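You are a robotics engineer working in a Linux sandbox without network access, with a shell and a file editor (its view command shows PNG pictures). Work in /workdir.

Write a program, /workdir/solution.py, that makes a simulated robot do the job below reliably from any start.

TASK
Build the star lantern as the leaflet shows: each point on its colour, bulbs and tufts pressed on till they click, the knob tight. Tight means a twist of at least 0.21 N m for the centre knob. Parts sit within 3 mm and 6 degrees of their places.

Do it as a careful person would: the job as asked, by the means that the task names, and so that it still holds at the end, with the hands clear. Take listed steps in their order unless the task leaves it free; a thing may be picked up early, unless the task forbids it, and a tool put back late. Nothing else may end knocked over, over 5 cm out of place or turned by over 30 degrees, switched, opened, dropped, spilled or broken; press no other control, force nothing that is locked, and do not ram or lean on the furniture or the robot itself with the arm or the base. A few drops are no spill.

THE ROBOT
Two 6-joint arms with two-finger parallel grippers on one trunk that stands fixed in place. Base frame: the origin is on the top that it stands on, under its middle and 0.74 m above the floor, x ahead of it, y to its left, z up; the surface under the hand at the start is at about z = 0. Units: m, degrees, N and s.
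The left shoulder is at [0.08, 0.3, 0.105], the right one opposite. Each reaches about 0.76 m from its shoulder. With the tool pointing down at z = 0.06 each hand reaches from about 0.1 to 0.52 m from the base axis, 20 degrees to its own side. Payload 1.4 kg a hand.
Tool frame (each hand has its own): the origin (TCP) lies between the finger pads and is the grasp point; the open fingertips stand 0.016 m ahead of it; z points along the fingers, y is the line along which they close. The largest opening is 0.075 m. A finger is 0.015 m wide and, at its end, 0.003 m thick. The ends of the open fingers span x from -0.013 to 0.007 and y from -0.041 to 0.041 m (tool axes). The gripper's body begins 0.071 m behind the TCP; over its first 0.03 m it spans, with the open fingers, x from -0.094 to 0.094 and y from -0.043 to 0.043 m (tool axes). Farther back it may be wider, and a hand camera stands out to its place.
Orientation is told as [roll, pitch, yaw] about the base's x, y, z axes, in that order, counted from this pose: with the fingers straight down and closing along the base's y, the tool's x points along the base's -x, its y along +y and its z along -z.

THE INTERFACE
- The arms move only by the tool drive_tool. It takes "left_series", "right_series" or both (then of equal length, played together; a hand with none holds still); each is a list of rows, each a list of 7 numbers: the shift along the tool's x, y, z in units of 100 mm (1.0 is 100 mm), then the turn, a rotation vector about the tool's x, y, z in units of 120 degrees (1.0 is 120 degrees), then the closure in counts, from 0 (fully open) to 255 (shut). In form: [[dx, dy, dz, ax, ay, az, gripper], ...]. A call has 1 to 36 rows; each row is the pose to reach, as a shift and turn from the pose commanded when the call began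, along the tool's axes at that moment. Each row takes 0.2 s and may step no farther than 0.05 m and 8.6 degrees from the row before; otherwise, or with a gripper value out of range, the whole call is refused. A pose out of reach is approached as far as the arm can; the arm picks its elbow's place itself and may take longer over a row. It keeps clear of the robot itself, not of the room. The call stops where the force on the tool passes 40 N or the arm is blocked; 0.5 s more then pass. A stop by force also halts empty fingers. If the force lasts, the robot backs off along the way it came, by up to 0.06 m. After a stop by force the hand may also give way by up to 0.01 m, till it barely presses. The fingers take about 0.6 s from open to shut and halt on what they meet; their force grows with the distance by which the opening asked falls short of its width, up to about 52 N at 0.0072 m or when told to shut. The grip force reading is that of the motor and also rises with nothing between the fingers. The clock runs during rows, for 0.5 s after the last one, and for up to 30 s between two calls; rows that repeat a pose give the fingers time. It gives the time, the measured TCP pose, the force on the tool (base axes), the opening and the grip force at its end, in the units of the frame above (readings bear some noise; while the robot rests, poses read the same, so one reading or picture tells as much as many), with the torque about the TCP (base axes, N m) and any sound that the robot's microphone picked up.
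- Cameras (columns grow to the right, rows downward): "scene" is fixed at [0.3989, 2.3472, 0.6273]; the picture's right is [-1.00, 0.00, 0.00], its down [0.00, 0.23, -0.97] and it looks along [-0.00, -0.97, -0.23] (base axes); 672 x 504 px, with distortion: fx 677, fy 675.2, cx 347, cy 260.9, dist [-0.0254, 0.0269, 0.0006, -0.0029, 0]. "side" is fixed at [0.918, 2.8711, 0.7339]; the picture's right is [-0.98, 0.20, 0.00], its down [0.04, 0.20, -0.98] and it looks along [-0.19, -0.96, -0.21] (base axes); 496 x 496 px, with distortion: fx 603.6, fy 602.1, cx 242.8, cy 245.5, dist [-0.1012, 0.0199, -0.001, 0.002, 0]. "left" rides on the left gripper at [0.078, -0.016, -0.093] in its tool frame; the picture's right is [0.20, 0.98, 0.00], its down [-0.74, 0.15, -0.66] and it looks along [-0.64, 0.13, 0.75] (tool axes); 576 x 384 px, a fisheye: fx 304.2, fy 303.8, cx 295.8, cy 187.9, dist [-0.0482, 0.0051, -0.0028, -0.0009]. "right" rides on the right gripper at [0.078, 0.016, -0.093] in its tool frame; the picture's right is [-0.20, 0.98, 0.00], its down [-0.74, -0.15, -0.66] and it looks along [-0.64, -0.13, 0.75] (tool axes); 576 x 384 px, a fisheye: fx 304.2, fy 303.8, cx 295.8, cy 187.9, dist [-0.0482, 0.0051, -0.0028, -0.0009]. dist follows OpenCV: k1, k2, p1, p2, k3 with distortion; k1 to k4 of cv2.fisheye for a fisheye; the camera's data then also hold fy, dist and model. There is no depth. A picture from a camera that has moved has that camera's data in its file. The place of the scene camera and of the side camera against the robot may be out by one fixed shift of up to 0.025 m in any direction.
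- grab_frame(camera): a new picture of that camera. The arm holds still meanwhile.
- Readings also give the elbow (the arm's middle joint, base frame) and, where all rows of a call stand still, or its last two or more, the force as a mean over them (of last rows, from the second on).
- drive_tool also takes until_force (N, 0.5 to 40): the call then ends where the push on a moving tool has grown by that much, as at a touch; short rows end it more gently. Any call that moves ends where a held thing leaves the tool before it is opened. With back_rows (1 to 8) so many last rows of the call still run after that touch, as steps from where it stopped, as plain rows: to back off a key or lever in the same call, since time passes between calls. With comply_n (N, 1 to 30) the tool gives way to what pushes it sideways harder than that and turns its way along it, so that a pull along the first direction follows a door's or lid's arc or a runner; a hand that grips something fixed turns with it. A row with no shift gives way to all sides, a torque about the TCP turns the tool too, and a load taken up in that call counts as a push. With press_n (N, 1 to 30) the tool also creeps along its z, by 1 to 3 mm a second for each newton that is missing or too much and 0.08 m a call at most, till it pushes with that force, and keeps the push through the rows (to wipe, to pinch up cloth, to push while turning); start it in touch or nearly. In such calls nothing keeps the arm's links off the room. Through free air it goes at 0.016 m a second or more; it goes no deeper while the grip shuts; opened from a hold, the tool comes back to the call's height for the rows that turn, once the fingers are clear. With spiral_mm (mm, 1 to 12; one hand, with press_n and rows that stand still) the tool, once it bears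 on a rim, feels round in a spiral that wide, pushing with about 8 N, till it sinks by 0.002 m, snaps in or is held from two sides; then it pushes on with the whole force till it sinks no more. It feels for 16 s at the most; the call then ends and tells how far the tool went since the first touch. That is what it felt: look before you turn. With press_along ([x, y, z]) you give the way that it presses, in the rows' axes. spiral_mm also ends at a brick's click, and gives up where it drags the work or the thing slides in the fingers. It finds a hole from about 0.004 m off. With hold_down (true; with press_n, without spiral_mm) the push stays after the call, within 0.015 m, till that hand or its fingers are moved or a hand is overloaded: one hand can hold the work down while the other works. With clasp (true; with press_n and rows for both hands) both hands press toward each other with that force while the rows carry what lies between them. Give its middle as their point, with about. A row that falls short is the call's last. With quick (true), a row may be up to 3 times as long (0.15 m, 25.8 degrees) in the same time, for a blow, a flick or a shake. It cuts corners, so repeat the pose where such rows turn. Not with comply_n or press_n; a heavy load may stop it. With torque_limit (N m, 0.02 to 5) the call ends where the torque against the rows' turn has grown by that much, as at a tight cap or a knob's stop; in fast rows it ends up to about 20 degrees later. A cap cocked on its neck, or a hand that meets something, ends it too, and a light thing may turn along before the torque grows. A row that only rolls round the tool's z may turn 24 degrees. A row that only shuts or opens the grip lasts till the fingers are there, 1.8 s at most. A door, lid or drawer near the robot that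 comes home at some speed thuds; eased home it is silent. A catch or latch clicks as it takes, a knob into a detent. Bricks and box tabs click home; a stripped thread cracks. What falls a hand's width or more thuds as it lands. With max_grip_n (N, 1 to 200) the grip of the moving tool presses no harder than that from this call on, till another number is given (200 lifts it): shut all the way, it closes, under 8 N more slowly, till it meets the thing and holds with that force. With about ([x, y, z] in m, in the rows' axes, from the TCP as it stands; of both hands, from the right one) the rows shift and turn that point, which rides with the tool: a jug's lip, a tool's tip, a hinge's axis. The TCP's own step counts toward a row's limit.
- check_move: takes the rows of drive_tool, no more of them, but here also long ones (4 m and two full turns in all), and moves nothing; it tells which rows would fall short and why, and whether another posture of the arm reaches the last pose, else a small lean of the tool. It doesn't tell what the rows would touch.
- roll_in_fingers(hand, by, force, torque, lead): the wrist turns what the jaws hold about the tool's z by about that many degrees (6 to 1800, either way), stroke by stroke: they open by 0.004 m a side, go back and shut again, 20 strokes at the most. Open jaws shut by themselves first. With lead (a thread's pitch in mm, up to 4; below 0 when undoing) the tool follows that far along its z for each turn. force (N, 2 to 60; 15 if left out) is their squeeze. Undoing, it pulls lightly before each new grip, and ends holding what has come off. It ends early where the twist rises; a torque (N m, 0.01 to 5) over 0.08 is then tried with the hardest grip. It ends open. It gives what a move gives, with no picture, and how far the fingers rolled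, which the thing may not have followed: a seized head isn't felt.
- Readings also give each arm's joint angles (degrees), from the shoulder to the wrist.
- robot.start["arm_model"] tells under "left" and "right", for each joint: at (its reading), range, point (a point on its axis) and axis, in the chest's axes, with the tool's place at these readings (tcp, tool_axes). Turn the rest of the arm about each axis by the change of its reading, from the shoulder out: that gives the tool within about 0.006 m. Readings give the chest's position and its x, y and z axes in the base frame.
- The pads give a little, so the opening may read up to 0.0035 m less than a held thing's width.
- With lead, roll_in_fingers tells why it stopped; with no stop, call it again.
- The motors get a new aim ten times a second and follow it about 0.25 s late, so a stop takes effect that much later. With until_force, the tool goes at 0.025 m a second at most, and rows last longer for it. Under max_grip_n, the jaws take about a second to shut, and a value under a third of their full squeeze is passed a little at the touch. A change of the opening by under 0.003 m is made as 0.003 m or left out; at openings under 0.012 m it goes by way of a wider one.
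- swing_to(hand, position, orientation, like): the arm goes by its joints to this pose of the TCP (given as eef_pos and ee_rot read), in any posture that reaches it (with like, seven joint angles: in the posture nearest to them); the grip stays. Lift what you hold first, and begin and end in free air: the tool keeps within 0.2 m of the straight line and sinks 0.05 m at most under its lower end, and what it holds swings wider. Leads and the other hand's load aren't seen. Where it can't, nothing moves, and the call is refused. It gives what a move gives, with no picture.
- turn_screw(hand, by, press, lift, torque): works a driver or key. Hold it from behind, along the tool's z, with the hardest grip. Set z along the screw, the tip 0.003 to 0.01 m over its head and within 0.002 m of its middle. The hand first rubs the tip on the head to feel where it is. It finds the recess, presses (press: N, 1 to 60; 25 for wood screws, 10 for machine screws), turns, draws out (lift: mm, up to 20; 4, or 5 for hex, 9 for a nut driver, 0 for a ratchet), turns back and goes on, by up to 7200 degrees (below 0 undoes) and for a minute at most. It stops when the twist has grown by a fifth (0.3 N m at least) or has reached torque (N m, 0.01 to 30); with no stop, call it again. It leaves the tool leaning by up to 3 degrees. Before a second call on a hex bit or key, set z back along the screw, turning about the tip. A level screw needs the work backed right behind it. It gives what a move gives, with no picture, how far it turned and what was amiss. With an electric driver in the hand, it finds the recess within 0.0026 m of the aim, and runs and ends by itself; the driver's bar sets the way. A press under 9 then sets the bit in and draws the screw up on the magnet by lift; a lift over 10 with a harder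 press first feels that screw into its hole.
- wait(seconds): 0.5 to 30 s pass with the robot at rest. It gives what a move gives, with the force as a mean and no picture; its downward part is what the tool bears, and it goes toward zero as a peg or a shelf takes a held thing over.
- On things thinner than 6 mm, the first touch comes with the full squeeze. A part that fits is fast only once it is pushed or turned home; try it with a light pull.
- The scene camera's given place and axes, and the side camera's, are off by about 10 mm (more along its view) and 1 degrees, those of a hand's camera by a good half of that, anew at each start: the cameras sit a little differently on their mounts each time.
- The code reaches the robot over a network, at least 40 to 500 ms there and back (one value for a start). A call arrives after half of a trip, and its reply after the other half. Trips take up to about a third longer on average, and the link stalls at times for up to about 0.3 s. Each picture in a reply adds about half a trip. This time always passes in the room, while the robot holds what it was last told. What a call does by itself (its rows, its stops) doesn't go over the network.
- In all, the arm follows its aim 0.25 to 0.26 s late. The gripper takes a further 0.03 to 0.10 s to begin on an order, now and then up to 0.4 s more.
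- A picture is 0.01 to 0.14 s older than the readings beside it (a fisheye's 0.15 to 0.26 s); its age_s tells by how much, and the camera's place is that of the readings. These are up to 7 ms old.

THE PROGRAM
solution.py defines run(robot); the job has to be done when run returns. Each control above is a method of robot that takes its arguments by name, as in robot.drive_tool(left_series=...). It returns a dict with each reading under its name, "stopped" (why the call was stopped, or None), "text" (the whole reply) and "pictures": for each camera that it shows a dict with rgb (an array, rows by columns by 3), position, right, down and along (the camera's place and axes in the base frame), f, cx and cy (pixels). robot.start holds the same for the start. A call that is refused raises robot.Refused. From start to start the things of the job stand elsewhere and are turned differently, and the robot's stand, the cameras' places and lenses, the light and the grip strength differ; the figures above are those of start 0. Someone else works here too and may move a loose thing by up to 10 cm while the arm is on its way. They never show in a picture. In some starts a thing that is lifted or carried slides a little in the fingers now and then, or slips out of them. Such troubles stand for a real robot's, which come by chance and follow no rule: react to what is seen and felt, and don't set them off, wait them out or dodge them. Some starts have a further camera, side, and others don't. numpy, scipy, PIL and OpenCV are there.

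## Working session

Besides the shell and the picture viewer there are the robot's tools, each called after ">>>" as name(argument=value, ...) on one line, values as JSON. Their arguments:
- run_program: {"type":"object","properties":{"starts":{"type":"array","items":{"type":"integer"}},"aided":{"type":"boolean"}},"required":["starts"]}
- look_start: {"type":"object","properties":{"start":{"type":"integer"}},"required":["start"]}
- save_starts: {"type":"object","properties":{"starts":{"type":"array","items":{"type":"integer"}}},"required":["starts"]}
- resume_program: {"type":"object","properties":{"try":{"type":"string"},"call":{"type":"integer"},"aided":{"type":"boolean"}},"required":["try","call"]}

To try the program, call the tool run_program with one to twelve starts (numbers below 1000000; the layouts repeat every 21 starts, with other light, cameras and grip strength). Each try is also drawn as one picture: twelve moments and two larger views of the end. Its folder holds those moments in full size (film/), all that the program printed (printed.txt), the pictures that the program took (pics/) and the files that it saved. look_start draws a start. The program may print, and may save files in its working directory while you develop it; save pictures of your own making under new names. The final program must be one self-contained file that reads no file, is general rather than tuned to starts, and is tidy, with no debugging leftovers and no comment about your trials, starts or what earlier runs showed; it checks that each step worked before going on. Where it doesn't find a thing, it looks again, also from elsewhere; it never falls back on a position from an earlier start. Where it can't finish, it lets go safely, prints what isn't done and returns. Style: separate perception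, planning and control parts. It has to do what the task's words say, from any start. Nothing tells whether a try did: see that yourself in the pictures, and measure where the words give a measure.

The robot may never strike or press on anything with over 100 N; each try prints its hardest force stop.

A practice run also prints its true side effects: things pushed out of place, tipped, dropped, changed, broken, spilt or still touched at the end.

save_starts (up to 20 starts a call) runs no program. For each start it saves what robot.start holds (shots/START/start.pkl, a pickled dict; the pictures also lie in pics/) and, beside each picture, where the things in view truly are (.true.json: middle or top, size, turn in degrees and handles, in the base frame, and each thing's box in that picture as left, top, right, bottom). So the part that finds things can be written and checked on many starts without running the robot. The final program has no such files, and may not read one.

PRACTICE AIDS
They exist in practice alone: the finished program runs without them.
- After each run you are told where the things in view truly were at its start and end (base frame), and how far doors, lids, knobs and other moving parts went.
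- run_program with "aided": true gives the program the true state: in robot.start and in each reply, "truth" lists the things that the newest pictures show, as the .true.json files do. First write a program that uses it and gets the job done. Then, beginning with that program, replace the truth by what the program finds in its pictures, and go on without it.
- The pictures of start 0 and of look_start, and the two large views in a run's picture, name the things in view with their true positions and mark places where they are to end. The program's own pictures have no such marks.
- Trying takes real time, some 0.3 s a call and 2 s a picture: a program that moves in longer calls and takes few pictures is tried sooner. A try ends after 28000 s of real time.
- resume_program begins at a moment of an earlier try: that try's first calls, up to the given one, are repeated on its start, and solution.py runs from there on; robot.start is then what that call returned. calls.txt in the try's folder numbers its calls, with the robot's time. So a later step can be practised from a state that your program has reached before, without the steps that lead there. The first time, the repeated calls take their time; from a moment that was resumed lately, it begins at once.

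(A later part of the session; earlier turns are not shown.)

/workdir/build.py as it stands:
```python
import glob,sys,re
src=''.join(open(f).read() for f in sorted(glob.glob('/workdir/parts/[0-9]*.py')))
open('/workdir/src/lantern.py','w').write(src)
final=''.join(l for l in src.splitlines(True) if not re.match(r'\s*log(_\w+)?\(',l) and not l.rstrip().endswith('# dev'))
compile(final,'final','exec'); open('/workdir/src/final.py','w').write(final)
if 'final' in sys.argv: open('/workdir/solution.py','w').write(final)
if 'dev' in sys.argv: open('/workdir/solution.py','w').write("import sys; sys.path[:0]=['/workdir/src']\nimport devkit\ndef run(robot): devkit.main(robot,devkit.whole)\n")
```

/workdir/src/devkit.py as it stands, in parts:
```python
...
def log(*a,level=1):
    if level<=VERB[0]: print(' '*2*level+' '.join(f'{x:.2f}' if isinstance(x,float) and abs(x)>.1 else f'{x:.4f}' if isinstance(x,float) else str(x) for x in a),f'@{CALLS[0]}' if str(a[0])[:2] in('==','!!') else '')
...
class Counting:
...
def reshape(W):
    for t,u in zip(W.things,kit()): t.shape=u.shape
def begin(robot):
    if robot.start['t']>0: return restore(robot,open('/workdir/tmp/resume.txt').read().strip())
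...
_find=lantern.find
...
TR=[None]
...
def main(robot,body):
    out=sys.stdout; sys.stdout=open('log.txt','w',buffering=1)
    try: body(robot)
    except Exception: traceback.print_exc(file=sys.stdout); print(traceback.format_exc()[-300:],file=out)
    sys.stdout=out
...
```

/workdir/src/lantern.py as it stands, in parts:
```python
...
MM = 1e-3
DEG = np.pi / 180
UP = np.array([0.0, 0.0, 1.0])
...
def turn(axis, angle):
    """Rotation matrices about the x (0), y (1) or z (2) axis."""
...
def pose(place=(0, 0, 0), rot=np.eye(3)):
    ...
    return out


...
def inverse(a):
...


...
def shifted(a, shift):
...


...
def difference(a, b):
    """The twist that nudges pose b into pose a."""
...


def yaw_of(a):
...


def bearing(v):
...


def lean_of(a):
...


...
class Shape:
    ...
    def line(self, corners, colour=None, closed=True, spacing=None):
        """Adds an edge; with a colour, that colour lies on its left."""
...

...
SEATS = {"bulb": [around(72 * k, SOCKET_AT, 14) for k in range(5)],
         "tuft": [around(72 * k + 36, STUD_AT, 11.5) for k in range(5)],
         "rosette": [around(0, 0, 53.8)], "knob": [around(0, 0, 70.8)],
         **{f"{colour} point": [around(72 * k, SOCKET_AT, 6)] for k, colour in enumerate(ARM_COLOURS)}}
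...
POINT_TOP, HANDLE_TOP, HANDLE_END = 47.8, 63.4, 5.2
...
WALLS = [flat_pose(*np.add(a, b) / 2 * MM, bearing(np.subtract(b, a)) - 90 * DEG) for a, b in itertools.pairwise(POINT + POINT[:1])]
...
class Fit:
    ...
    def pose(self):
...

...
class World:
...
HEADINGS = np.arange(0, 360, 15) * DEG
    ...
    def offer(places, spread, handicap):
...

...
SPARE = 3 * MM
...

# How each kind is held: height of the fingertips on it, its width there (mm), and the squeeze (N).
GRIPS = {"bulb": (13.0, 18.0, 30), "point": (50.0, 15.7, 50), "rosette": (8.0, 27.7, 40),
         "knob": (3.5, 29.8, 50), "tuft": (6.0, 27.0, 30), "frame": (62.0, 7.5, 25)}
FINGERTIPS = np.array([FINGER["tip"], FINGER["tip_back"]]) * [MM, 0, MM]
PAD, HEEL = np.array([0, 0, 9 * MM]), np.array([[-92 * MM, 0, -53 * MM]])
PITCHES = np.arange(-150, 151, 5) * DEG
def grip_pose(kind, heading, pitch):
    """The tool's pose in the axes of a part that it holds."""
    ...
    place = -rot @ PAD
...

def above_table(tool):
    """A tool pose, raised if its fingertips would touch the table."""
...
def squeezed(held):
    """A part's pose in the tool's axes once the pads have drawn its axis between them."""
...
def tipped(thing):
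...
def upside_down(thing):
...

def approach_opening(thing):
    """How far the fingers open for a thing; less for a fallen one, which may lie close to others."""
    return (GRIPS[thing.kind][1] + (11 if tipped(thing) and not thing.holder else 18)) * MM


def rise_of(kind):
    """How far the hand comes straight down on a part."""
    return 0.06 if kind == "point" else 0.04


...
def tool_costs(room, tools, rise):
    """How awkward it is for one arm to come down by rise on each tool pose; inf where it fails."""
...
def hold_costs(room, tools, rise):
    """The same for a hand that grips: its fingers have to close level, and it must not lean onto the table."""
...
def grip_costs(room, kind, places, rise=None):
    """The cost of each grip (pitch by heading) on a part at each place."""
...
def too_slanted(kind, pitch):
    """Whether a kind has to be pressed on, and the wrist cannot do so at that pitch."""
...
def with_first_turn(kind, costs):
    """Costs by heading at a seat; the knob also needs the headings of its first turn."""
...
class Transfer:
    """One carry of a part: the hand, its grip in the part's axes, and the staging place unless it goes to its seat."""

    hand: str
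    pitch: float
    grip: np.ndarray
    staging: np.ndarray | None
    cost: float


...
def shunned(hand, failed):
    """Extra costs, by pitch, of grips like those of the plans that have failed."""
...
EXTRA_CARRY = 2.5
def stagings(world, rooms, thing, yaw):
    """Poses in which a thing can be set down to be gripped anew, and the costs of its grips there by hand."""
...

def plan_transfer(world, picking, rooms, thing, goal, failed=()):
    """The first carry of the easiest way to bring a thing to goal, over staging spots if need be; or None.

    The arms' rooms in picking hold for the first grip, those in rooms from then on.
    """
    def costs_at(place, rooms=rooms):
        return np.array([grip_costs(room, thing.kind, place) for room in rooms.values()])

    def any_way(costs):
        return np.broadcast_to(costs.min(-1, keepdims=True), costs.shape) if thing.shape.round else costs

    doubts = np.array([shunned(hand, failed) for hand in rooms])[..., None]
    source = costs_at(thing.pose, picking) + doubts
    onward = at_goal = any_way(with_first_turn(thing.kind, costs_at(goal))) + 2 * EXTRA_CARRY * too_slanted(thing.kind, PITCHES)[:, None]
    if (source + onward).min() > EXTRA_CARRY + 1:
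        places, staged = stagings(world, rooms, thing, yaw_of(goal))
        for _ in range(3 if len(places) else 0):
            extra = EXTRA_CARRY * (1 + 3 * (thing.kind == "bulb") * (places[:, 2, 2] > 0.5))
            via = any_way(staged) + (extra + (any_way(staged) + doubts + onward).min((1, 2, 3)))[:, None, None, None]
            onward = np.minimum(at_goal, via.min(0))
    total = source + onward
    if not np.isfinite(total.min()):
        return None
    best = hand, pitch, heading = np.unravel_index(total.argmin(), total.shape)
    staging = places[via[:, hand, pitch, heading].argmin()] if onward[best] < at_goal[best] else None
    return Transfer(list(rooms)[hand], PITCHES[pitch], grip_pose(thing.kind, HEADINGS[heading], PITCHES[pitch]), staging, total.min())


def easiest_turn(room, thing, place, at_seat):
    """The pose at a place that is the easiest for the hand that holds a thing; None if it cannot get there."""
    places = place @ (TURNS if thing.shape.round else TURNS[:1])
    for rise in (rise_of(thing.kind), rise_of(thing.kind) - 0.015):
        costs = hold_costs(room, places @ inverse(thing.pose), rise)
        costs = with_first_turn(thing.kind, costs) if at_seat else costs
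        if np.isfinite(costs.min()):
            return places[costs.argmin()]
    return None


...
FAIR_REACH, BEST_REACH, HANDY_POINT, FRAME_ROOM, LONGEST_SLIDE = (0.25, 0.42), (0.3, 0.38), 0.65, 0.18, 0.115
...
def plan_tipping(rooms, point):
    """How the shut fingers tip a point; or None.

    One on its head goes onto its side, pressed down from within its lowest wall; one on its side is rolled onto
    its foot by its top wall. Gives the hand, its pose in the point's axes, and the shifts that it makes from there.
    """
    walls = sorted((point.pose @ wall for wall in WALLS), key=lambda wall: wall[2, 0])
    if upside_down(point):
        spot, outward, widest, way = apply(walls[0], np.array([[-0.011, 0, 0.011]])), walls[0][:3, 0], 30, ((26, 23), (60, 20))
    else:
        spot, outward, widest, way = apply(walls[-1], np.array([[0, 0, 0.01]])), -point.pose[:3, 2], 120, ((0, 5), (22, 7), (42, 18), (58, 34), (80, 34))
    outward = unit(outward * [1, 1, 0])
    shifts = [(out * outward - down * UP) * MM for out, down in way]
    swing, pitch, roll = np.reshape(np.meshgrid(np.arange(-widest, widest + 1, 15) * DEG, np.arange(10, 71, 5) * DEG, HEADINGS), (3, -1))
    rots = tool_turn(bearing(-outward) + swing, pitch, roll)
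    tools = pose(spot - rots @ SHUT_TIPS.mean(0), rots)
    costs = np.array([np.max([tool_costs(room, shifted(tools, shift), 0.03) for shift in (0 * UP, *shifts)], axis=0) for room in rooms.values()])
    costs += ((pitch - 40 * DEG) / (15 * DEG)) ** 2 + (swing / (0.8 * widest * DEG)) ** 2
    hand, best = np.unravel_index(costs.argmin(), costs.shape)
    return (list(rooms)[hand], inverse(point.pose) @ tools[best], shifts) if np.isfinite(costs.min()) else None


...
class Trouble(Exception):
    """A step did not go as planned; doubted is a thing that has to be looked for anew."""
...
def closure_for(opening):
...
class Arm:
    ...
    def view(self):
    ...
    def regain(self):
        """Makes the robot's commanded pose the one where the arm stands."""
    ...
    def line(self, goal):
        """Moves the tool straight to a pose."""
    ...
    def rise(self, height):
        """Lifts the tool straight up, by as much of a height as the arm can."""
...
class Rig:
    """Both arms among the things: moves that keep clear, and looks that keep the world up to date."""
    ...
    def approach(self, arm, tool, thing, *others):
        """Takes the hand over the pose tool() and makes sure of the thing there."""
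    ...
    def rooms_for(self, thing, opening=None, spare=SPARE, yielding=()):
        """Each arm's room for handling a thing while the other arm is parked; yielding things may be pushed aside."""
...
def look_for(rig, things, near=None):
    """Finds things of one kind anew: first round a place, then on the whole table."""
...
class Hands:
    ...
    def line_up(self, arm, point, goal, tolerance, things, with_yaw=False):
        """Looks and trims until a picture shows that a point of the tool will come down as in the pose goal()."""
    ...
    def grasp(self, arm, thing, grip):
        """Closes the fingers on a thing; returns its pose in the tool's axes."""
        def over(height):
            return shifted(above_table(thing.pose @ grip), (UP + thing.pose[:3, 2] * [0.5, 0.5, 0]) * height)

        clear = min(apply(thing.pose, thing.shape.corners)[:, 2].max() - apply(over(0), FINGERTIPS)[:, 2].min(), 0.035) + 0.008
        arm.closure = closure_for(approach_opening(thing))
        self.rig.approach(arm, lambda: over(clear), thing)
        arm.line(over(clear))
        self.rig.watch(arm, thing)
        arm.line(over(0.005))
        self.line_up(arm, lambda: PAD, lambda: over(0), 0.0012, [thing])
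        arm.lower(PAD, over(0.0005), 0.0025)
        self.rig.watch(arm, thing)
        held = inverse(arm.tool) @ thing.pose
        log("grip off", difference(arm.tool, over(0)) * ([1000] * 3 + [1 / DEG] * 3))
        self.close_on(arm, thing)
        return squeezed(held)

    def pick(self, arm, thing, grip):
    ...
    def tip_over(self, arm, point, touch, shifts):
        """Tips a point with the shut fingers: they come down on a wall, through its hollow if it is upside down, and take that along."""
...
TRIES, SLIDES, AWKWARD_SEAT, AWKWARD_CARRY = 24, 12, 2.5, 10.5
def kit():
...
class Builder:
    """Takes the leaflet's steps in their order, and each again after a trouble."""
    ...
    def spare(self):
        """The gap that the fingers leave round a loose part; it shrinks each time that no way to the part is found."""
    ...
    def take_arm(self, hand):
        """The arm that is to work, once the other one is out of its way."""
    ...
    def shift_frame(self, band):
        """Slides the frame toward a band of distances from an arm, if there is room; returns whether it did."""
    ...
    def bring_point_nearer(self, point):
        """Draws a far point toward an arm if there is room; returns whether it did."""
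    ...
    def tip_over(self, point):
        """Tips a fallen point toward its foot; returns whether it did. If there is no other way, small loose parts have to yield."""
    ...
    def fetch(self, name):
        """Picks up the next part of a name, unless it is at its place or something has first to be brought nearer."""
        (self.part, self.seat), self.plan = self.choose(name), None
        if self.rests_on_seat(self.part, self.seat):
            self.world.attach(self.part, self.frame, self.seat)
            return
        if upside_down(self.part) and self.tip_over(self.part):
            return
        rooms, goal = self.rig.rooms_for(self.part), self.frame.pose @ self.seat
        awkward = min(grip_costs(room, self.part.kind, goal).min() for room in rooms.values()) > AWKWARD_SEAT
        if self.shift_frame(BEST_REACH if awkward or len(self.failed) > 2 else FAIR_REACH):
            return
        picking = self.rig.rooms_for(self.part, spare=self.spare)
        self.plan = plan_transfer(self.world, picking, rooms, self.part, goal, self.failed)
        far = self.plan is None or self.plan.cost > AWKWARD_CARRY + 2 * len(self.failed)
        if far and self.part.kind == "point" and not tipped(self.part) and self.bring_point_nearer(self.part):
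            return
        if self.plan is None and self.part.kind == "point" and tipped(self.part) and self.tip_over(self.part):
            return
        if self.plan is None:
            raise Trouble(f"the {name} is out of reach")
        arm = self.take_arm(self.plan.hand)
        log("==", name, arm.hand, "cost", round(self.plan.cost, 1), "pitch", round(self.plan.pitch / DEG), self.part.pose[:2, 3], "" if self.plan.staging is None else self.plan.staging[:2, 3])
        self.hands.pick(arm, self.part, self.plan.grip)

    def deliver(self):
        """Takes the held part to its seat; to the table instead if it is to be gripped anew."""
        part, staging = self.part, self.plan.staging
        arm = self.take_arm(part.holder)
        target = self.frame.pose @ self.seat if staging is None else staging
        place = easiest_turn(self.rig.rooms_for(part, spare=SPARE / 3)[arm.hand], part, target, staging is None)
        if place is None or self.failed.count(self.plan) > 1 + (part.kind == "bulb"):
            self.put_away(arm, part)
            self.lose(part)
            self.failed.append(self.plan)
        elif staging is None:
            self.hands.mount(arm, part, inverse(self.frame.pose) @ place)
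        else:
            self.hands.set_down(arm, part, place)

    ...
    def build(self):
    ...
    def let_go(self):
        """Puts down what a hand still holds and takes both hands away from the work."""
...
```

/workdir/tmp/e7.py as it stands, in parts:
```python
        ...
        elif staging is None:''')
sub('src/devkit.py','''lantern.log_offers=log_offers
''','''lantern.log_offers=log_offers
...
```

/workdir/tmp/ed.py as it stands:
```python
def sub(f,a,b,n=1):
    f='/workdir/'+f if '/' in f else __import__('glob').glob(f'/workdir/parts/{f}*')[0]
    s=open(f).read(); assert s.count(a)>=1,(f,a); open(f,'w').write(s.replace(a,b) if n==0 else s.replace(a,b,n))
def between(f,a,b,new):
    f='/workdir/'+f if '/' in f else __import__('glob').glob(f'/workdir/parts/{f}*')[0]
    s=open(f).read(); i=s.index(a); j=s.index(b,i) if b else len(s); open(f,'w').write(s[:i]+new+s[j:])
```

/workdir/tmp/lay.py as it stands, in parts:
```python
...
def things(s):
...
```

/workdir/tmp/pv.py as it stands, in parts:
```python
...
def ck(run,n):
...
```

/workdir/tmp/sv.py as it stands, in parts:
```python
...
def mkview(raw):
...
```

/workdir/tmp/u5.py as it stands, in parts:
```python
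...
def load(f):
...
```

View /workdir/runs/055_start313/film.png

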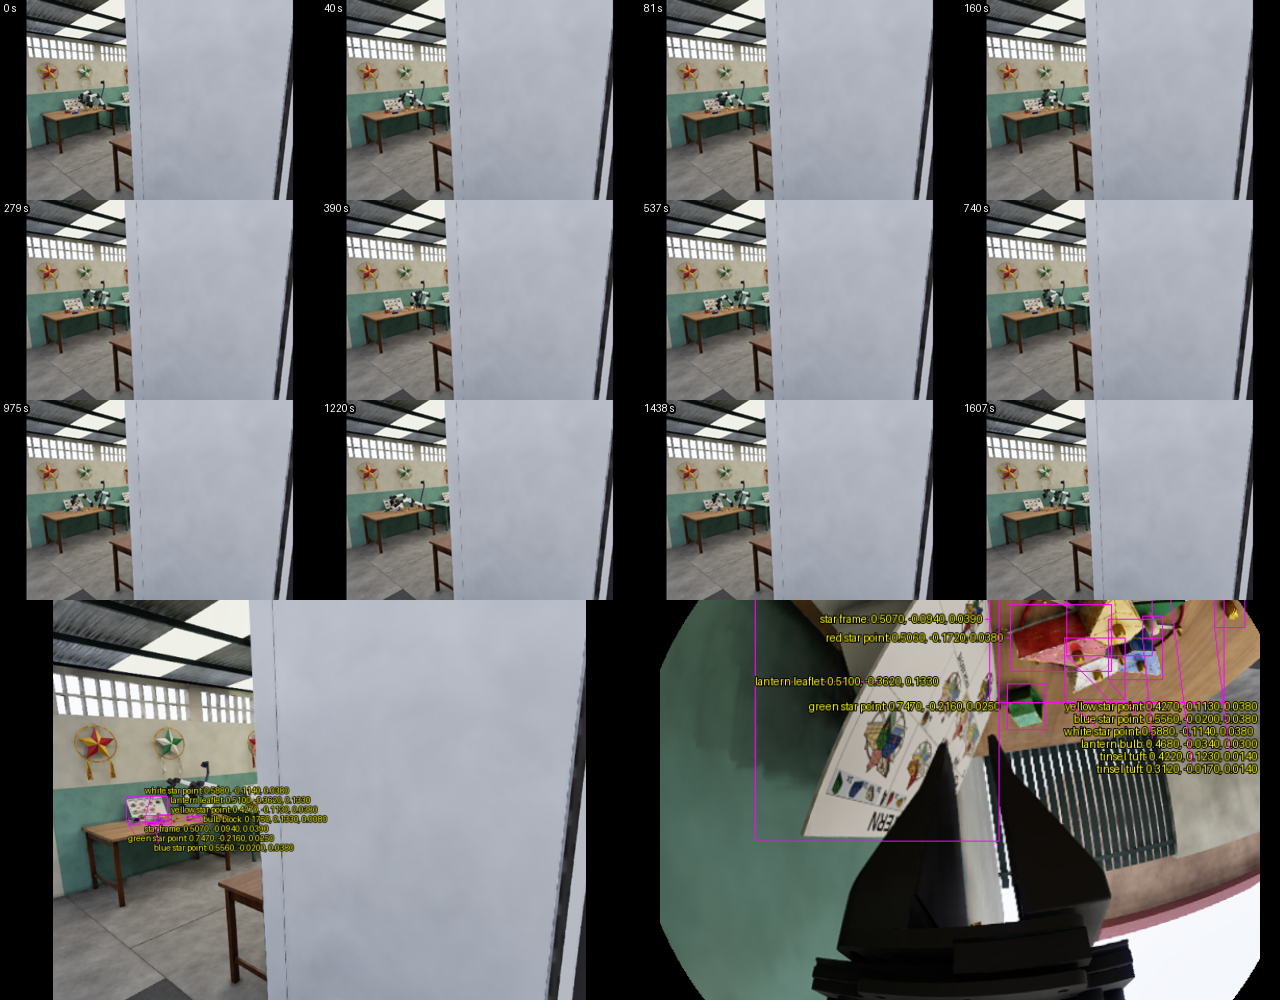

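```bash
cd /workdir && sed -n '547,552p' runs/055_start313/calls.txt && cat > solution.py <<'E'
import sys; sys.path[:0]=['/workdir/src']
import devkit
from devkit import *
def tr(arm,tag):
    v=arm.view(); t=TR[0]; t=t.get('things',[]) if isinstance(t,dict) else t
    g=[x for x in t if x['name'].startswith('green')]
    print(tag,g and (g[0]['centre'],g[0]['yaw'],g[0]['tilt'],g[0]['foot_top_z']),'@',CALLS[0])
def body(robot):
    old,_=pickle.load(open('/workdir/runs/055_start313/ck480.pkl','rb'))
    W,raws,i,area,_=pickle.load(open('/workdir/runs/055_start313/insp_0548.pkl','rb')); reshape(W); CALLS[0]=550
    B=Builder(Rig(Counting(robot),W)); B.rig.samples=old.rig.samples; B.steps=old.steps[:1]
    for a in B.rig.arms.values(): a.closure=closure_for(a.opening); a.regain()
    pt=W.things[i]
    look_for(B.rig,[pt],np.array([.72,-.2,0]))
    plan=plan_tipping(B.rig.rooms_for(pt,2*MM,0),pt); hand,touch,shifts=plan
    arm=B.take_arm(hand); print((pt.pose@touch), np.array(shifts)*1000)
    over=lambda h: shifted(pt.pose@touch,UP*h)
    arm.closure=closure_for(0); B.rig.approach(arm,lambda: over(.04),pt); arm.line(over(.025)); B.hands.line_up(arm,lambda:PAD,lambda:over(.022),.002,[pt])
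    way=np.vstack([[0,0,0]]+shifts); pts=np.vstack([np.linspace(a,b,4)[:-1] for a,b in itertools.pairwise(way)])
    for s in pts:
        arm.line(shifted(over(0),s)); tr(arm,f'{s*1000} off {difference(arm.tool,shifted(over(0),s))[:3]*1000}')
    arm.rise(.06); tr(arm,'end')
def run(robot): devkit.main(robot,body)
E
```

```text
547 1103.7 s drive_tool
548 1103.9 s grab_frame
549 1135.2 s drive_tool
550 1137.1 s drive_tool
551 1139.4 s drive_tool
552 1157.6 s drive_tool
```

>>> resume_program(try="055_start313", call=550, aided=true)

```text
start 313: the program ran to its end; ended at 1247 s after 55 calls; force stops 0; side effects: none; picture: runs/056_start313/film.png
truly, at the start (base frame, m): star frame middle [0.501, -0.072, 0.039], turned -178.0 degrees; red star point middle [0.8, -0.033, 0.032], turned 5.0 degrees; yellow star point middle [0.273, -0.143, 0.032], turned -101.0 degrees; green star point middle [0.752, -0.177, 0.032], turned 12.0 degrees; blue star point middle [0.729, 0.172, 0.032], turned 2.0 degrees; white star point middle [0.153, -0.136, 0.032], turned -98.0 degrees; centre rosette middle [-0.001, -0.12, 0.009], turned -160.0 degrees; lantern bulb middle [0.252, 0.166, 0.022], turned -158.0 degrees; tinsel tuft middle [0.422, 0.123, 0.014], turned -155.0 degrees; tinsel tuft middle [0.312, -0.017, 0.014], turned 154.0 degrees; tinsel tuft middle [0.197, 0.045, 0.014], turned 163.0 degrees; tinsel tuft middle [0.125, 0.047, 0.014], turned -167.0 degrees; tinsel tuft middle [0.093, -0.024, 0.014], turned -168.0 degrees; lantern leaflet middle [0.51, -0.362, 0.133], turned 179.0 degrees; bulb block middle [0.175, 0.134, 0.008], turned -158.0 degrees
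truly, at the end (base frame, m): star frame middle [0.507, -0.094, 0.039], turned 180.0 degrees; red star point middle [0.506, -0.172, 0.038], turned -90.0 degrees; yellow star point middle [0.427, -0.113, 0.038], turned -162.0 degrees; green star point middle [0.751, -0.215, 0.025], turned 18.0 degrees; blue star point middle [0.556, -0.02, 0.038], turned 54.0 degrees; white star point middle [0.588, -0.114, 0.038], turned -18.0 degrees; centre rosette middle [-0.001, -0.12, 0.009], turned -160.0 degrees; lantern bulb middle [0.545, -0.034, 0.03], turned 165.0 degrees; tinsel tuft middle [0.422, 0.123, 0.014], turned -155.0 degrees; tinsel tuft middle [0.312, -0.017, 0.014], turned 154.0 degrees; tinsel tuft middle [0.197, 0.045, 0.014], turned 163.0 degrees; tinsel tuft middle [0.125, 0.047, 0.014], turned -167.0 degrees; tinsel tuft middle [0.093, -0.024, 0.014], turned -168.0 degrees; lantern leaflet middle [0.51, -0.362, 0.133], turned 179.0 degrees; bulb block middle [0.175, 0.133, 0.008], turned -157.0 degrees
```

```bash
cd /workdir && grep -a -v "fit #\|trim" runs/056_start313/log.txt | cut -c1-200; ls runs/056_start313/pics | tail -18 | tr '\n' ' '
```

```text
  !! knocked away [] @561
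   find green point 4 views [array([ 717., -205.,   32.,   90.])] True [0.1  0.07 0.05] 10s
   find green point 4 views [array([ 716., -205.,   32.,   90.])] True [0.08 0.06 0.03] 19s
[[ 0.17  0.76  0.63  0.7 ]
 [ 0.99 -0.13 -0.11 -0.22]
 [ 0.    0.64 -0.77  0.08]
 [ 0.    0.    0.    1.  ]] [[ -0.     0.    -5.  ]
 [ -7.67  20.62  -7.  ]
 [-14.64  39.37 -18.  ]
 [-20.22  54.36 -34.  ]
 [-27.88  74.98 -34.  ]]
  miss 0.48 
[0. 0. 0.] off [ 0.87 -0.6   5.05] ([0.747, -0.219, 0.025], 21.0, 90, [-0.036, 0.086]) @ 575
[ 0.    0.   -1.67] off [1.05 0.27 6.12] ([0.747, -0.219, 0.025], 21.0, 90, [-0.036, 0.086]) @ 577
[ 0.    0.   -3.33] off [ 2.93 -0.16  7.93] ([0.749, -0.218, 0.025], 21.0, 90, [-0.036, 0.086]) @ 579
[-0.  0. -5.] off [3.68 0.07 9.09] ([0.749, -0.218, 0.025], 21.0, 90, [-0.036, 0.086]) @ 581
[-2.56  6.87 -5.67] off [ 4.2  -0.59  9.97] ([0.75, -0.217, 0.025], 20.0, 90, [-0.036, 0.086]) @ 583
[-5.11 13.75 -6.33] off [ 7.07 -2.28  9.73] ([0.751, -0.215, 0.027], 18.0, 87, [-0.036, 0.09]) @ 585
[-7.67 20.62 -7.  ] off [ 3.97 -2.31  9.59] ([0.75, -0.215, 0.026], 17.0, 88, [-0.036, 0.089]) @ 587
[ -9.99  26.87 -10.67] off [ 0.7  -0.57  3.85] ([0.751, -0.215, 0.025], 18.0, 90, [-0.036, 0.086]) @ 589
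[-12.32  33.12 -14.33] off [ 1.45 -0.84  1.94] ([0.751, -0.215, 0.025], 18.0, 90, [-0.036, 0.086]) @ 591
[-14.64  39.37 -18.  ] off [ 1.27 -1.26  3.06] ([0.751, -0.215, 0.025], 18.0, 90, [-0.036, 0.086]) @ 593
[-16.5   44.37 -23.33] off [-0.11 -1.79 -1.52] ([0.751, -0.215, 0.025], 18.0, 90, [-0.036, 0.086]) @ 595
[-18.36  49.36 -28.67] off [ 0.15 -0.44  1.04] ([0.751, -0.215, 0.025], 18.0, 90, [-0.036, 0.086]) @ 597
[-20.22  54.36 -34.  ] off [-0.04 -0.92 -1.25] ([0.751, -0.215, 0.025], 18.0, 90, [-0.036, 0.086]) @ 599
[-22.77  61.24 -34.  ] off [ 1.13 -1.16  4.91] ([0.751, -0.215, 0.025], 18.0, 90, [-0.036, 0.086]) @ 601
[-25.33  68.11 -34.  ] off [-0.17 -0.84  1.69] ([0.751, -0.215, 0.025], 18.0, 90, [-0.036, 0.086]) @ 603
end ([0.751, -0.215, 0.025], 18.0, 90, [-0.036, 0.086]) @ 605
643_right.json 643_right.png 645_right.json 645_right.png 647_right.json 647_right.png 649_right.json 649_right.png 651_right.json 651_right.png 653_right.json 653_right.png 655_right.json 655_right.png 657_right.json 657_right.png 659_right.json 659_right.png 
```

```bash
cd /workdir && python - <<'E'
import cv2,glob,numpy as np
fs=sorted(glob.glob('runs/056_start313/pics/*_right.png'))[-16:]
ims=[]
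for k in (0,3,4,5,6,7):
    im=cv2.imread(fs[k])[100:340,150:450]; im=cv2.resize(im,None,fx=1.6,fy=1.6,interpolation=cv2.INTER_CUBIC); ims.append(np.clip(im.astype(float)**.7*5.3,0,255).astype(np.uint8))
cv2.imwrite('tmp/a.png',np.vstack([np.hstack(ims[:3]),np.hstack(ims[3:])]))
E
```

```text
(no output)
```

View /workdir/tmp/a.png

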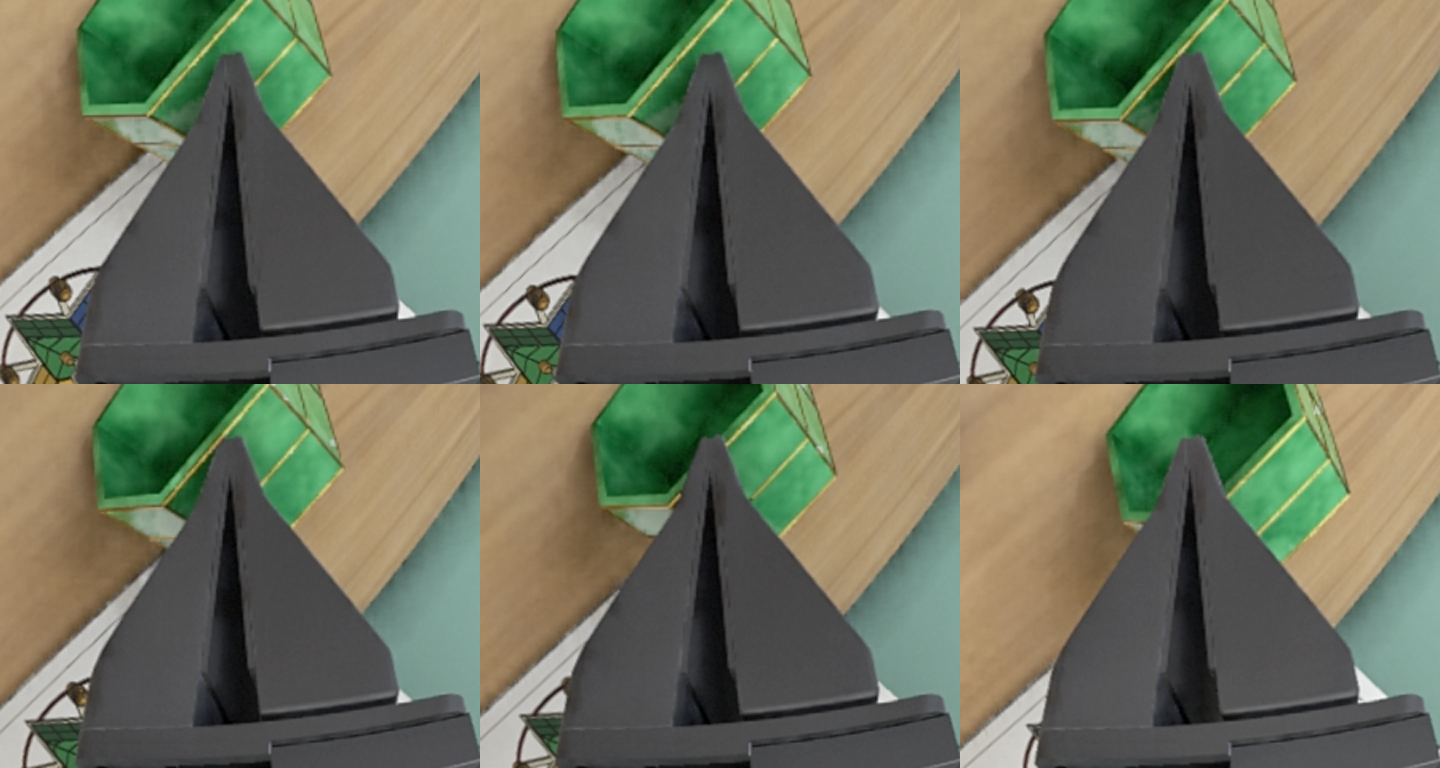

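```bash
cd /workdir && sed -n '/^class Thing/,/^class View/p' parts/40_world.py | head -50; grep -n "GRIPS\[" parts/*.py | cut -c1-170; grep -n "def tool_turn" -A8 parts/10_geometry.py; grep -n "def put\b\|def put(" -A14 parts/40_world.py
```

```text
class Thing:
    """A part: its pose is in the base frame, or in the tool's axes while a hand holds it."""

    def __init__(self, kind, shape, colour=None):
        self.kind, self.shape, self.colour = kind, shape, colour
        self.name = f"{colour} {kind}" if colour else kind
        self.pose = self.home = self.holder = self.seat = self.slot = None
        self.mounted = []

    @property
    def landmarks(self):
        """The large pieces by which the thing is located."""
        return [self] + [part for part in self.mounted if part.kind == "point"]


# How far a picture's fit of a kind is trusted: across and along the view per metre of distance, and in turn.
BLUR = {"frame": (0.0004, 0.001, 0.03), "point": (0.002, 0.006, 0.5), "hand": (0.001, 0.004, 0.1),
        "leaflet": (0.02, 0.05, 3.0)}
SMALL_BLUR = (0.003, 0.05, 3.0)
PLAY = np.array([0.6 * MM, 0.6 * MM, 0.4 * MM, 0.2 * DEG, 0.2 * DEG, 0.7 * DEG])


def blur_of(kind, place):
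    across, depth, angle = BLUR.get(kind, SMALL_BLUR)
    at = place[:3, 3]
    blur = np.diag([across ** 2 * (at @ at)] * 3 + [(angle * DEG) ** 2] * 3)
    blur[:3, :3] += depth ** 2 * np.outer(at, at)
    return blur


class World:
    """A Kalman filter over both arms' errors and the poses of all things."""

    def __init__(self, things):
        self.things = things
        self.arms = {hand: Calibration(chain) for hand, chain in CHAINS.items()}
        self.slots = {hand: slice(30 * i, 30 * i + 30) for i, hand in enumerate(CHAINS)}
        for i, thing in enumerate(things):
            thing.slot = slice(60 + 6 * i, 66 + 6 * i)
        self.cov = np.diag(np.r_[Calibration.SPREAD, Calibration.SPREAD, np.zeros(6 * len(things))] ** 2)
        self.last_motors = {}

    @property
    def homes(self):
        """The places at which the things were first found; the table is known to lie between them."""
        return np.array([thing.home for thing in self.things if thing.home is not None])

    def one(self, kind):
        return next(thing for thing in self.things if thing.kind == kind)

parts/55_grips.py:19:    place[..., 2] = GRIPS[kind][0] * MM - (rot @ FINGERTIPS.T)[..., 2, :].min(-1)
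parts/55_grips.py:45:    return (GRIPS[thing.kind][1] + (11 if tipped(thing) and not thing.holder else 18)) * MM
parts/68_skills.py:29:        return -0.005 < arm.opening - GRIPS[thing.kind][1] * MM < 0.003
parts/68_skills.py:32:        arm.fingers(0, max_grip_n=GRIPS[thing.kind][2])
parts/68_skills.py:78:        arm.fingers((GRIPS[thing.kind][1] + 14) * MM)
parts/68_skills.py:205:            arm.push(tip, goal, force, max_grip_n=max(GRIPS[thing.kind][2], 1.35 * force))
92:def tool_turn(heading, pitch, roll=0.0):
93-    """Tool axes for fingers that lean from straight down by pitch toward heading."""
94-    return turn(2, heading) @ turn(1, -np.asarray(pitch)) @ turn(2, roll) @ DOWN
95-
96-
97-class Chain:
98-    """Kinematics of one arm. Joint values count in the sense of the link axes."""
99-
100-    LIFT, UPPER, FORE = np.array([0.02, 0, 0]), np.array([0, 0, 0.264]), np.array([-0.06, 0, 0.245])
283:    def put(self, thing, place, spread, holder=None):
284-        """Sets a thing's pose anew; spread holds the deviations of its twist."""
285-        thing.pose, thing.holder = place, holder
286-        self.cov[thing.slot] = self.cov[:, thing.slot] = 0
287-        for part in thing.mounted:
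288-            self.attach(part, thing, part.seat)
289-        self.loosen(thing, spread)
290-
291-    def put_on(self, part, thing, seat, spread):
292-        """Sets a part's pose anew, given in a thing's axes."""
293-        part.pose, part.holder = thing.pose @ seat, None
294-        link = carry(part.pose[:3, 3] - thing.pose[:3, 3])
295-        self.cov[part.slot] = link @ self.cov[thing.slot]
296-        self.cov[:, part.slot] = self.cov[:, thing.slot] @ link.T
297-        self.loosen(part, spread)
```

```bash
cd /workdir/tmp && cat > e23.py <<'E'
from ed import *
sub('40','''    """A part: its pose is in the base frame, or in the tool's axes while a hand holds it."""
''','''    """A part: its pose is in the base frame, or in the tool's axes while a hand holds it; handle names its grip."""
''')
sub('40','''        self.kind, self.shape, self.colour = kind, shape, colour
''','''        self.kind, self.handle, self.shape, self.colour = kind, kind, shape, colour
''')
sub('55','''# How each kind is held: height of the fingertips on it, its width there (mm), and the squeeze (N).
''','''# How each kind is held: height of the fingertips on it, its width there (mm), and the squeeze (N).
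# A point that lies on its side can also be held by its top wall, from rim to lid.
''')
sub('55','''"frame": (62.0, 7.5, 25)}''','''"frame": (62.0, 7.5, 25), "wall": (-12.0, POINT_TOP, 12)}''')
between('55','def approach_opening','def rise_of','''def approach_opening(thing, handle=None):
    """How far the fingers open for a thing; less for the handle of a fallen one, which may lie close to others."""
    handle = handle or thing.handle
    return (GRIPS[handle][1] + (11 if tipped(thing) and not thing.holder and handle != "wall" else 18)) * MM


def walls_of(point):
    """The poses of a fallen point's walls, from the lowest to the highest."""
    return sorted((point.pose @ wall for wall in WALLS), key=lambda wall: wall[2, 0])


''')
sub('55','''    """One carry of a part: the hand, its grip in the part's axes, and the staging place unless it goes to its seat."""

    hand: str
''','''    """One carry of a part: the hand, its grip in the part's axes, and the staging place unless it goes to its seat."""

    hand: str
    handle: str
''')
between('55','def plan_transfer','def easiest_turn','''def wall_transfer(rooms, point, places, remaining, doubts):
    """The best carry of a lying point by its top wall to one of the places, from which the way on costs remaining."""
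    wall = walls_of(point)[-1] @ pose(UP * POINT_TOP / 2 * MM)
    grips = inverse(point.pose) @ pose(wall[:3, 3], turn(2, bearing(wall[:3, 2]))) @ grip_pose("wall", HEADINGS[6::12], PITCHES[:, None])
    tools = np.concatenate([point.pose[None], places])[:, None, None] @ grips
    costs = np.array([hold_costs(room, tools, rise_of(point.kind)) for room in rooms.values()])
    total = EXTRA_CARRY + doubts[:, None] + costs[:, :1] + costs[:, 1:] + remaining[:, None, None]
    hand, place, pitch, heading = np.unravel_index(total.argmin(), total.shape)
    return Transfer(list(rooms)[hand], "wall", PITCHES[pitch], grips[pitch, heading], places[place], total.min())


def plan_transfer(world, rooms_for, thing, goal, spare, failed):
    """The first carry of the easiest way to bring a thing to goal, over staging spots if need be; or None.

    rooms_for gives the arms' rooms for handling a thing; the first grip has to leave a gap of spare.
    """
    def costs_at(place, rooms):
        return np.array([grip_costs(room, thing.kind, place) for room in rooms.values()])

    def any_way(costs):
        return np.broadcast_to(costs.min(-1, keepdims=True), costs.shape) if thing.shape.round else costs

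    rooms, offers = rooms_for(thing), []
    doubts = np.array([shunned(hand, failed) for hand in rooms])[..., None]
    source = costs_at(thing.pose, rooms_for(thing, spare=spare)) + doubts
    onward = at_goal = any_way(with_first_turn(thing.kind, costs_at(goal, rooms))) + 2 * EXTRA_CARRY * too_slanted(thing.kind, PITCHES)[:, None]
    places, staged = stagings(world, rooms, thing, yaw_of(goal)) if (source + onward).min() > EXTRA_CARRY + 1 else ((), ())
    if len(places):
        extra = EXTRA_CARRY * (1 + 3 * (thing.kind == "bulb") * (places[:, 2, 2] > 0.5))
        for _ in range(3):
            remaining = extra + (any_way(staged) + doubts + onward).min((1, 2, 3))
            via = any_way(staged) + remaining[:, None, None, None]
            onward = np.minimum(at_goal, via.min(0))
        if thing.kind == "point" and tipped(thing) and not upside_down(thing):
            offers.append(wall_transfer(rooms_for(thing, approach_opening(thing, "wall"), spare), thing, places, remaining, doubts))
    total = source + onward
    best = hand, pitch, heading = np.unravel_index(total.argmin(), total.shape)
    staging = places[via[:, hand, pitch, heading].argmin()] if onward[best] < at_goal[best] else None
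    offers.append(Transfer(list(rooms)[hand], thing.kind, PITCHES[pitch], grip_pose(thing.kind, HEADINGS[heading], PITCHES[pitch]), staging, total.min()))
    return min((offer for offer in offers if np.isfinite(offer.cost)), key=lambda offer: offer.cost, default=None)


''')
sub('57','''    walls = sorted((point.pose @ wall for wall in WALLS), key=lambda wall: wall[2, 0])
''','''    walls = walls_of(point)
''')
sub('57','''    costs = np.array([np.max([tool_costs(room, shifted(tools, shift), 0.03) for shift in (0 * UP, *shifts)], axis=0) for room in rooms.values()])''',
'''    costs = np.array([np.max([tool_costs(room, shifted(tools, shift), 0.03) for shift in (0.015 * UP, *shifts)], axis=0) for room in rooms.values()])''')
sub('68','''GRIPS[thing.kind][1] * MM < 0.003''','''GRIPS[thing.handle][1] * MM < 0.003''')
sub('68','''max_grip_n=GRIPS[thing.kind][2])''','''max_grip_n=GRIPS[thing.handle][2])''')
sub('68','''(GRIPS[thing.kind][1] + 14)''','''(GRIPS[thing.handle][1] + 14)''')
sub('68','''            return shifted(above_table(thing.pose @ grip), (UP + thing.pose[:3, 2] * [0.5, 0.5, 0]) * height)

''','''            return shifted(above_table(thing.pose @ grip), (UP + thing.pose[:3, 2] * [slant, slant, 0]) * height)

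        slant = 0 if thing.handle == "wall" else 0.5
''')
sub('68','''        return squeezed(held)
''','''        return held if thing.handle == "wall" else squeezed(held)
''')
between('70','''        rooms, goal = self.rig.rooms_for(self.part), self.frame''','''    def deliver''','''        goal, self.part.handle = self.frame.pose @ self.seat, self.part.kind
        awkward = min(grip_costs(room, self.part.kind, goal).min() for room in self.rig.rooms_for(self.part).values()) > AWKWARD_SEAT
        if self.shift_frame(BEST_REACH if awkward or len(self.failed) > 2 else FAIR_REACH):
            return
        self.plan = plan_transfer(self.world, self.rig.rooms_for, self.part, goal, self.spare, self.failed)
        far = self.plan is None or self.plan.cost > AWKWARD_CARRY + 2 * len(self.failed)
        if far and self.part.kind == "point" and not tipped(self.part) and self.bring_point_nearer(self.part):
            return
        if self.plan is None and self.part.kind == "point" and tipped(self.part) and None in self.failed and self.tip_over(self.part):
            return
        if self.plan is None:
            raise Trouble(f"the {name} is out of reach")
        arm, self.part.handle = self.take_arm(self.plan.hand), self.plan.handle
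        log("==", name, arm.hand, "cost", round(self.plan.cost, 1), "pitch", round(self.plan.pitch / DEG), self.part.pose[:2, 3], "" if self.plan.staging is None else self.plan.staging[:2, 3], "wall" * (self.plan.handle == "wall"))
        self.hands.pick(arm, self.part, self.plan.grip)

''')
sub('src/devkit.py','''    for t,u in zip(W.things,kit()): t.shape=u.shape
''','''    for t,u in zip(W.things,kit()): t.shape=u.shape; t.handle=getattr(t,'handle',t.kind)
''')
E
python e23.py && cd .. && python build.py dev && cd tmp && cat > u14.py <<'E'
from cs import *
import time
for run,c,f in (('053_start268',259,'insp_0320'),('055_start313',480,'insp_0511'),('055_start313',480,'insp_0578')):
    B=ck(run,c)
    W,raws,i,area,tr=pickle.load(open(f'/workdir/runs/{run}/{f}.pkl','rb')); reshape(W); t=W.things[i]
    views=[mkview(r) for r in raws]; devkit._find(W,views,[t],area,True)
    B.world=B.rig.world=W; goal=W.things[0].pose@SEATS[t.name][0]; out=[]
    for k in range(5):
        t0=time.time(); p=plan_transfer(W,B.rig.rooms_for,t,goal,SPARE,[])
        if p is None: out.append('NONE'); break
        out.append(f'{p.hand} {p.handle} {p.pitch/DEG:.0f} c{p.cost:.1f} {time.time()-t0:.0f}s')
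        if p.staging is None: break
        t.pose=p.staging; out.append(f'{t.pose[:2,3]} lean {lean_of(t.pose)/DEG:.0f}')
    print(run,out)
E
python u14.py
```

```text
053_start268 ['right wall 50 c23.9 4s', '[ 0.25 -0.12] lean 90', 'right point -45 c13.8 4s', '[0.49 0.19] lean 90', 'left point 55 c7.6 4s', '[ 0.25 -0.16] lean 0', 'right point 20 c0.6 1s']
055_start313 ['right wall 55 c20.1 15s', '[0.28 0.09] lean 90', 'right point 60 c7.7 14s', '[0.36 0.08] lean 0', 'right point 25 c0.8 0s']
055_start313 ['right wall 60 c19.9 12s', '[ 0.25 -0.07] lean 90', 'right point 60 c8.0 12s', '[0.36 0.08] lean 0', 'right point 25 c0.7 0s']
```

```bash
cd /workdir && cat > tmp/rs.py <<'E'
import sys
run,ck,insp,call,xy,n=sys.argv[1:7]
open('/workdir/solution.py','w').write(f'''import sys; sys.path[:0]=['/workdir/src']
import devkit
from devkit import *
def body(robot):
    old,_=pickle.load(open('/workdir/runs/{run}/ck{ck}.pkl','rb'))
    W,raws,i,area,tr=pickle.load(open('/workdir/runs/{run}/insp_{insp}.pkl','rb')); reshape(W); CALLS[0]={call}
    B=Builder(Rig(Counting(robot),W)); B.rig.samples=old.rig.samples; B.steps=old.steps[:{n}]
    for a in B.rig.arms.values(): a.closure=closure_for(a.opening); a.regain()
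    B.last_seen[B.steps[0]]=np.array([{xy},0])
    try: B.build(); print('DONE')
    except (Trouble,robot.Refused) as e: print('GIVE UP',e,B.steps)
    B.let_go()
def run(robot): devkit.main(robot,body)
''')
E
python tmp/rs.py 055_start313 480 0548 550 .72,-.2 1
```

```text
(no output)
```

>>> resume_program(try="055_start313", call=550)

```text
start 313: the program ran to its end; ended at 1369 s after 105 calls; force stops 0; side effects: none; picture: runs/057_start313/film.png
truly, at the start (base frame, m): star frame middle [0.501, -0.072, 0.039], turned -178.0 degrees; red star point middle [0.8, -0.033, 0.032], turned 5.0 degrees; yellow star point middle [0.273, -0.143, 0.032], turned -101.0 degrees; green star point middle [0.752, -0.177, 0.032], turned 12.0 degrees; blue star point middle [0.729, 0.172, 0.032], turned 2.0 degrees; white star point middle [0.153, -0.136, 0.032], turned -98.0 degrees; centre rosette middle [-0.001, -0.12, 0.009], turned -160.0 degrees; lantern bulb middle [0.252, 0.166, 0.022], turned -158.0 degrees; tinsel tuft middle [0.422, 0.123, 0.014], turned -155.0 degrees; tinsel tuft middle [0.312, -0.017, 0.014], turned 154.0 degrees; tinsel tuft middle [0.197, 0.045, 0.014], turned 163.0 degrees; tinsel tuft middle [0.125, 0.047, 0.014], turned -167.0 degrees; tinsel tuft middle [0.093, -0.024, 0.014], turned -168.0 degrees; lantern leaflet middle [0.51, -0.362, 0.133], turned 179.0 degrees; bulb block middle [0.175, 0.134, 0.008], turned -158.0 degrees
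truly, at the end (base frame, m): star frame middle [0.507, -0.094, 0.039], turned 180.0 degrees; red star point middle [0.506, -0.172, 0.038], turned -90.0 degrees; yellow star point middle [0.427, -0.113, 0.038], turned -162.0 degrees; green star point middle [0.457, -0.018, 0.038], turned 126.0 degrees; blue star point middle [0.557, -0.02, 0.038], turned 54.0 degrees; white star point middle [0.588, -0.114, 0.038], turned -18.0 degrees; centre rosette middle [-0.001, -0.12, 0.009], turned -160.0 degrees; lantern bulb middle [0.468, -0.034, 0.03], turned 163.0 degrees; tinsel tuft middle [0.422, 0.123, 0.014], turned -155.0 degrees; tinsel tuft middle [0.312, -0.017, 0.014], turned 154.0 degrees; tinsel tuft middle [0.197, 0.045, 0.014], turned 163.0 degrees; tinsel tuft middle [0.125, 0.047, 0.014], turned -167.0 degrees; tinsel tuft middle [0.093, -0.024, 0.014], turned -168.0 degrees; centre knob middle [0.029, 0.119, 0.011], turned -149.0 degrees; bulb block middle [0.175, 0.133, 0.008], turned -157.0 degrees; lantern leaflet middle [0.51, -0.362, 0.133], turned 179.0 degrees
```

```bash
cd /workdir && python build.py dev && grep -a -v "fit #\|trim" runs/057_start313/log.txt | cut -c1-150 | head -40
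```

```text
  !! knocked away [] @561
   find green point 4 views [array([ 733., -251.,   32.,   90.])] True [0.06 0.04 0.03] 10s
   find green point 4 views [array([ 715., -206.,   32.,   90.])] True [0.09 0.05 0.04] 21s
  seat point [ 248.85 -163.51   26.6     9.86  106.55  -96.16]
  == green point right cost 18.70 pitch 55 [ 0.71 -0.21] [0.28 0.09] wall @569
  miss 0.77 
  grip off [ 0.92 -0.64  1.28 -0.16  0.21 -0.18] 
  opening 0.0464 13.70 
  held [ 1.36  0.7   0.23 -0.34 -1.05 -0.65] 
  set down [-0.64  0.59  0.9  -0.38  0.31  0.06] 
  seat point [-185.7   139.4    26.37  -12.02  100.13  -79.28]
  == green point right cost 7.70 pitch 60 [0.28 0.1 ] [0.36 0.08]  @590
  miss 4.77 
  miss 0.49 
  grip off [ 1.46  0.28  2.01  0.88  1.8  -0.33] 
  opening 0.0146 49.30 
  held [-1.87 -0.19  3.52 -0.54 -2.07 -2.  ] 
  set down [-1.13 -0.45 -0.06 -0.54  0.51  0.46] 
  seat point [-110.43  123.97   -5.67   -0.01   -0.22  -15.07]
  == green point right cost 0.90 pitch 25 [0.36 0.08]   @616
  miss 0.76 
  grip off [ 0.43 -0.48  0.86 -0.31  0.3  -0.06] 
  opening 0.0146 40.70 
  held [-0.05  0.09  0.79 -0.05 -0.59 -0.22] 
  miss 2.36 
  seat point [ 1.52  9.68 14.75  0.17  0.1   0.13]
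  seat point [-1.41  2.1   8.37  0.31  0.29  0.25]
  miss 3.26 
  miss 0.61 
  dipped point [ 0.71 -0.43  7.54 -0.33 -0.16  0.04]
  seat point [-0.28  0.42  4.17 -0.04  0.28  0.08]
  seat point [-1.65  1.28 10.69  0.17  0.26  0.09]
  miss 3.03 
  miss 0.28 
  dipped point [-0.28  0.32  2.8   0.19  0.79  0.1 ]
  seat point [-0.78  0.35  2.26  0.17  0.94  0.1 ]
  seat point [ 0.21  0.04  1.96  1.12 -1.58  0.42]
checkpoint 654 left 0 cpu 69
DONE
```

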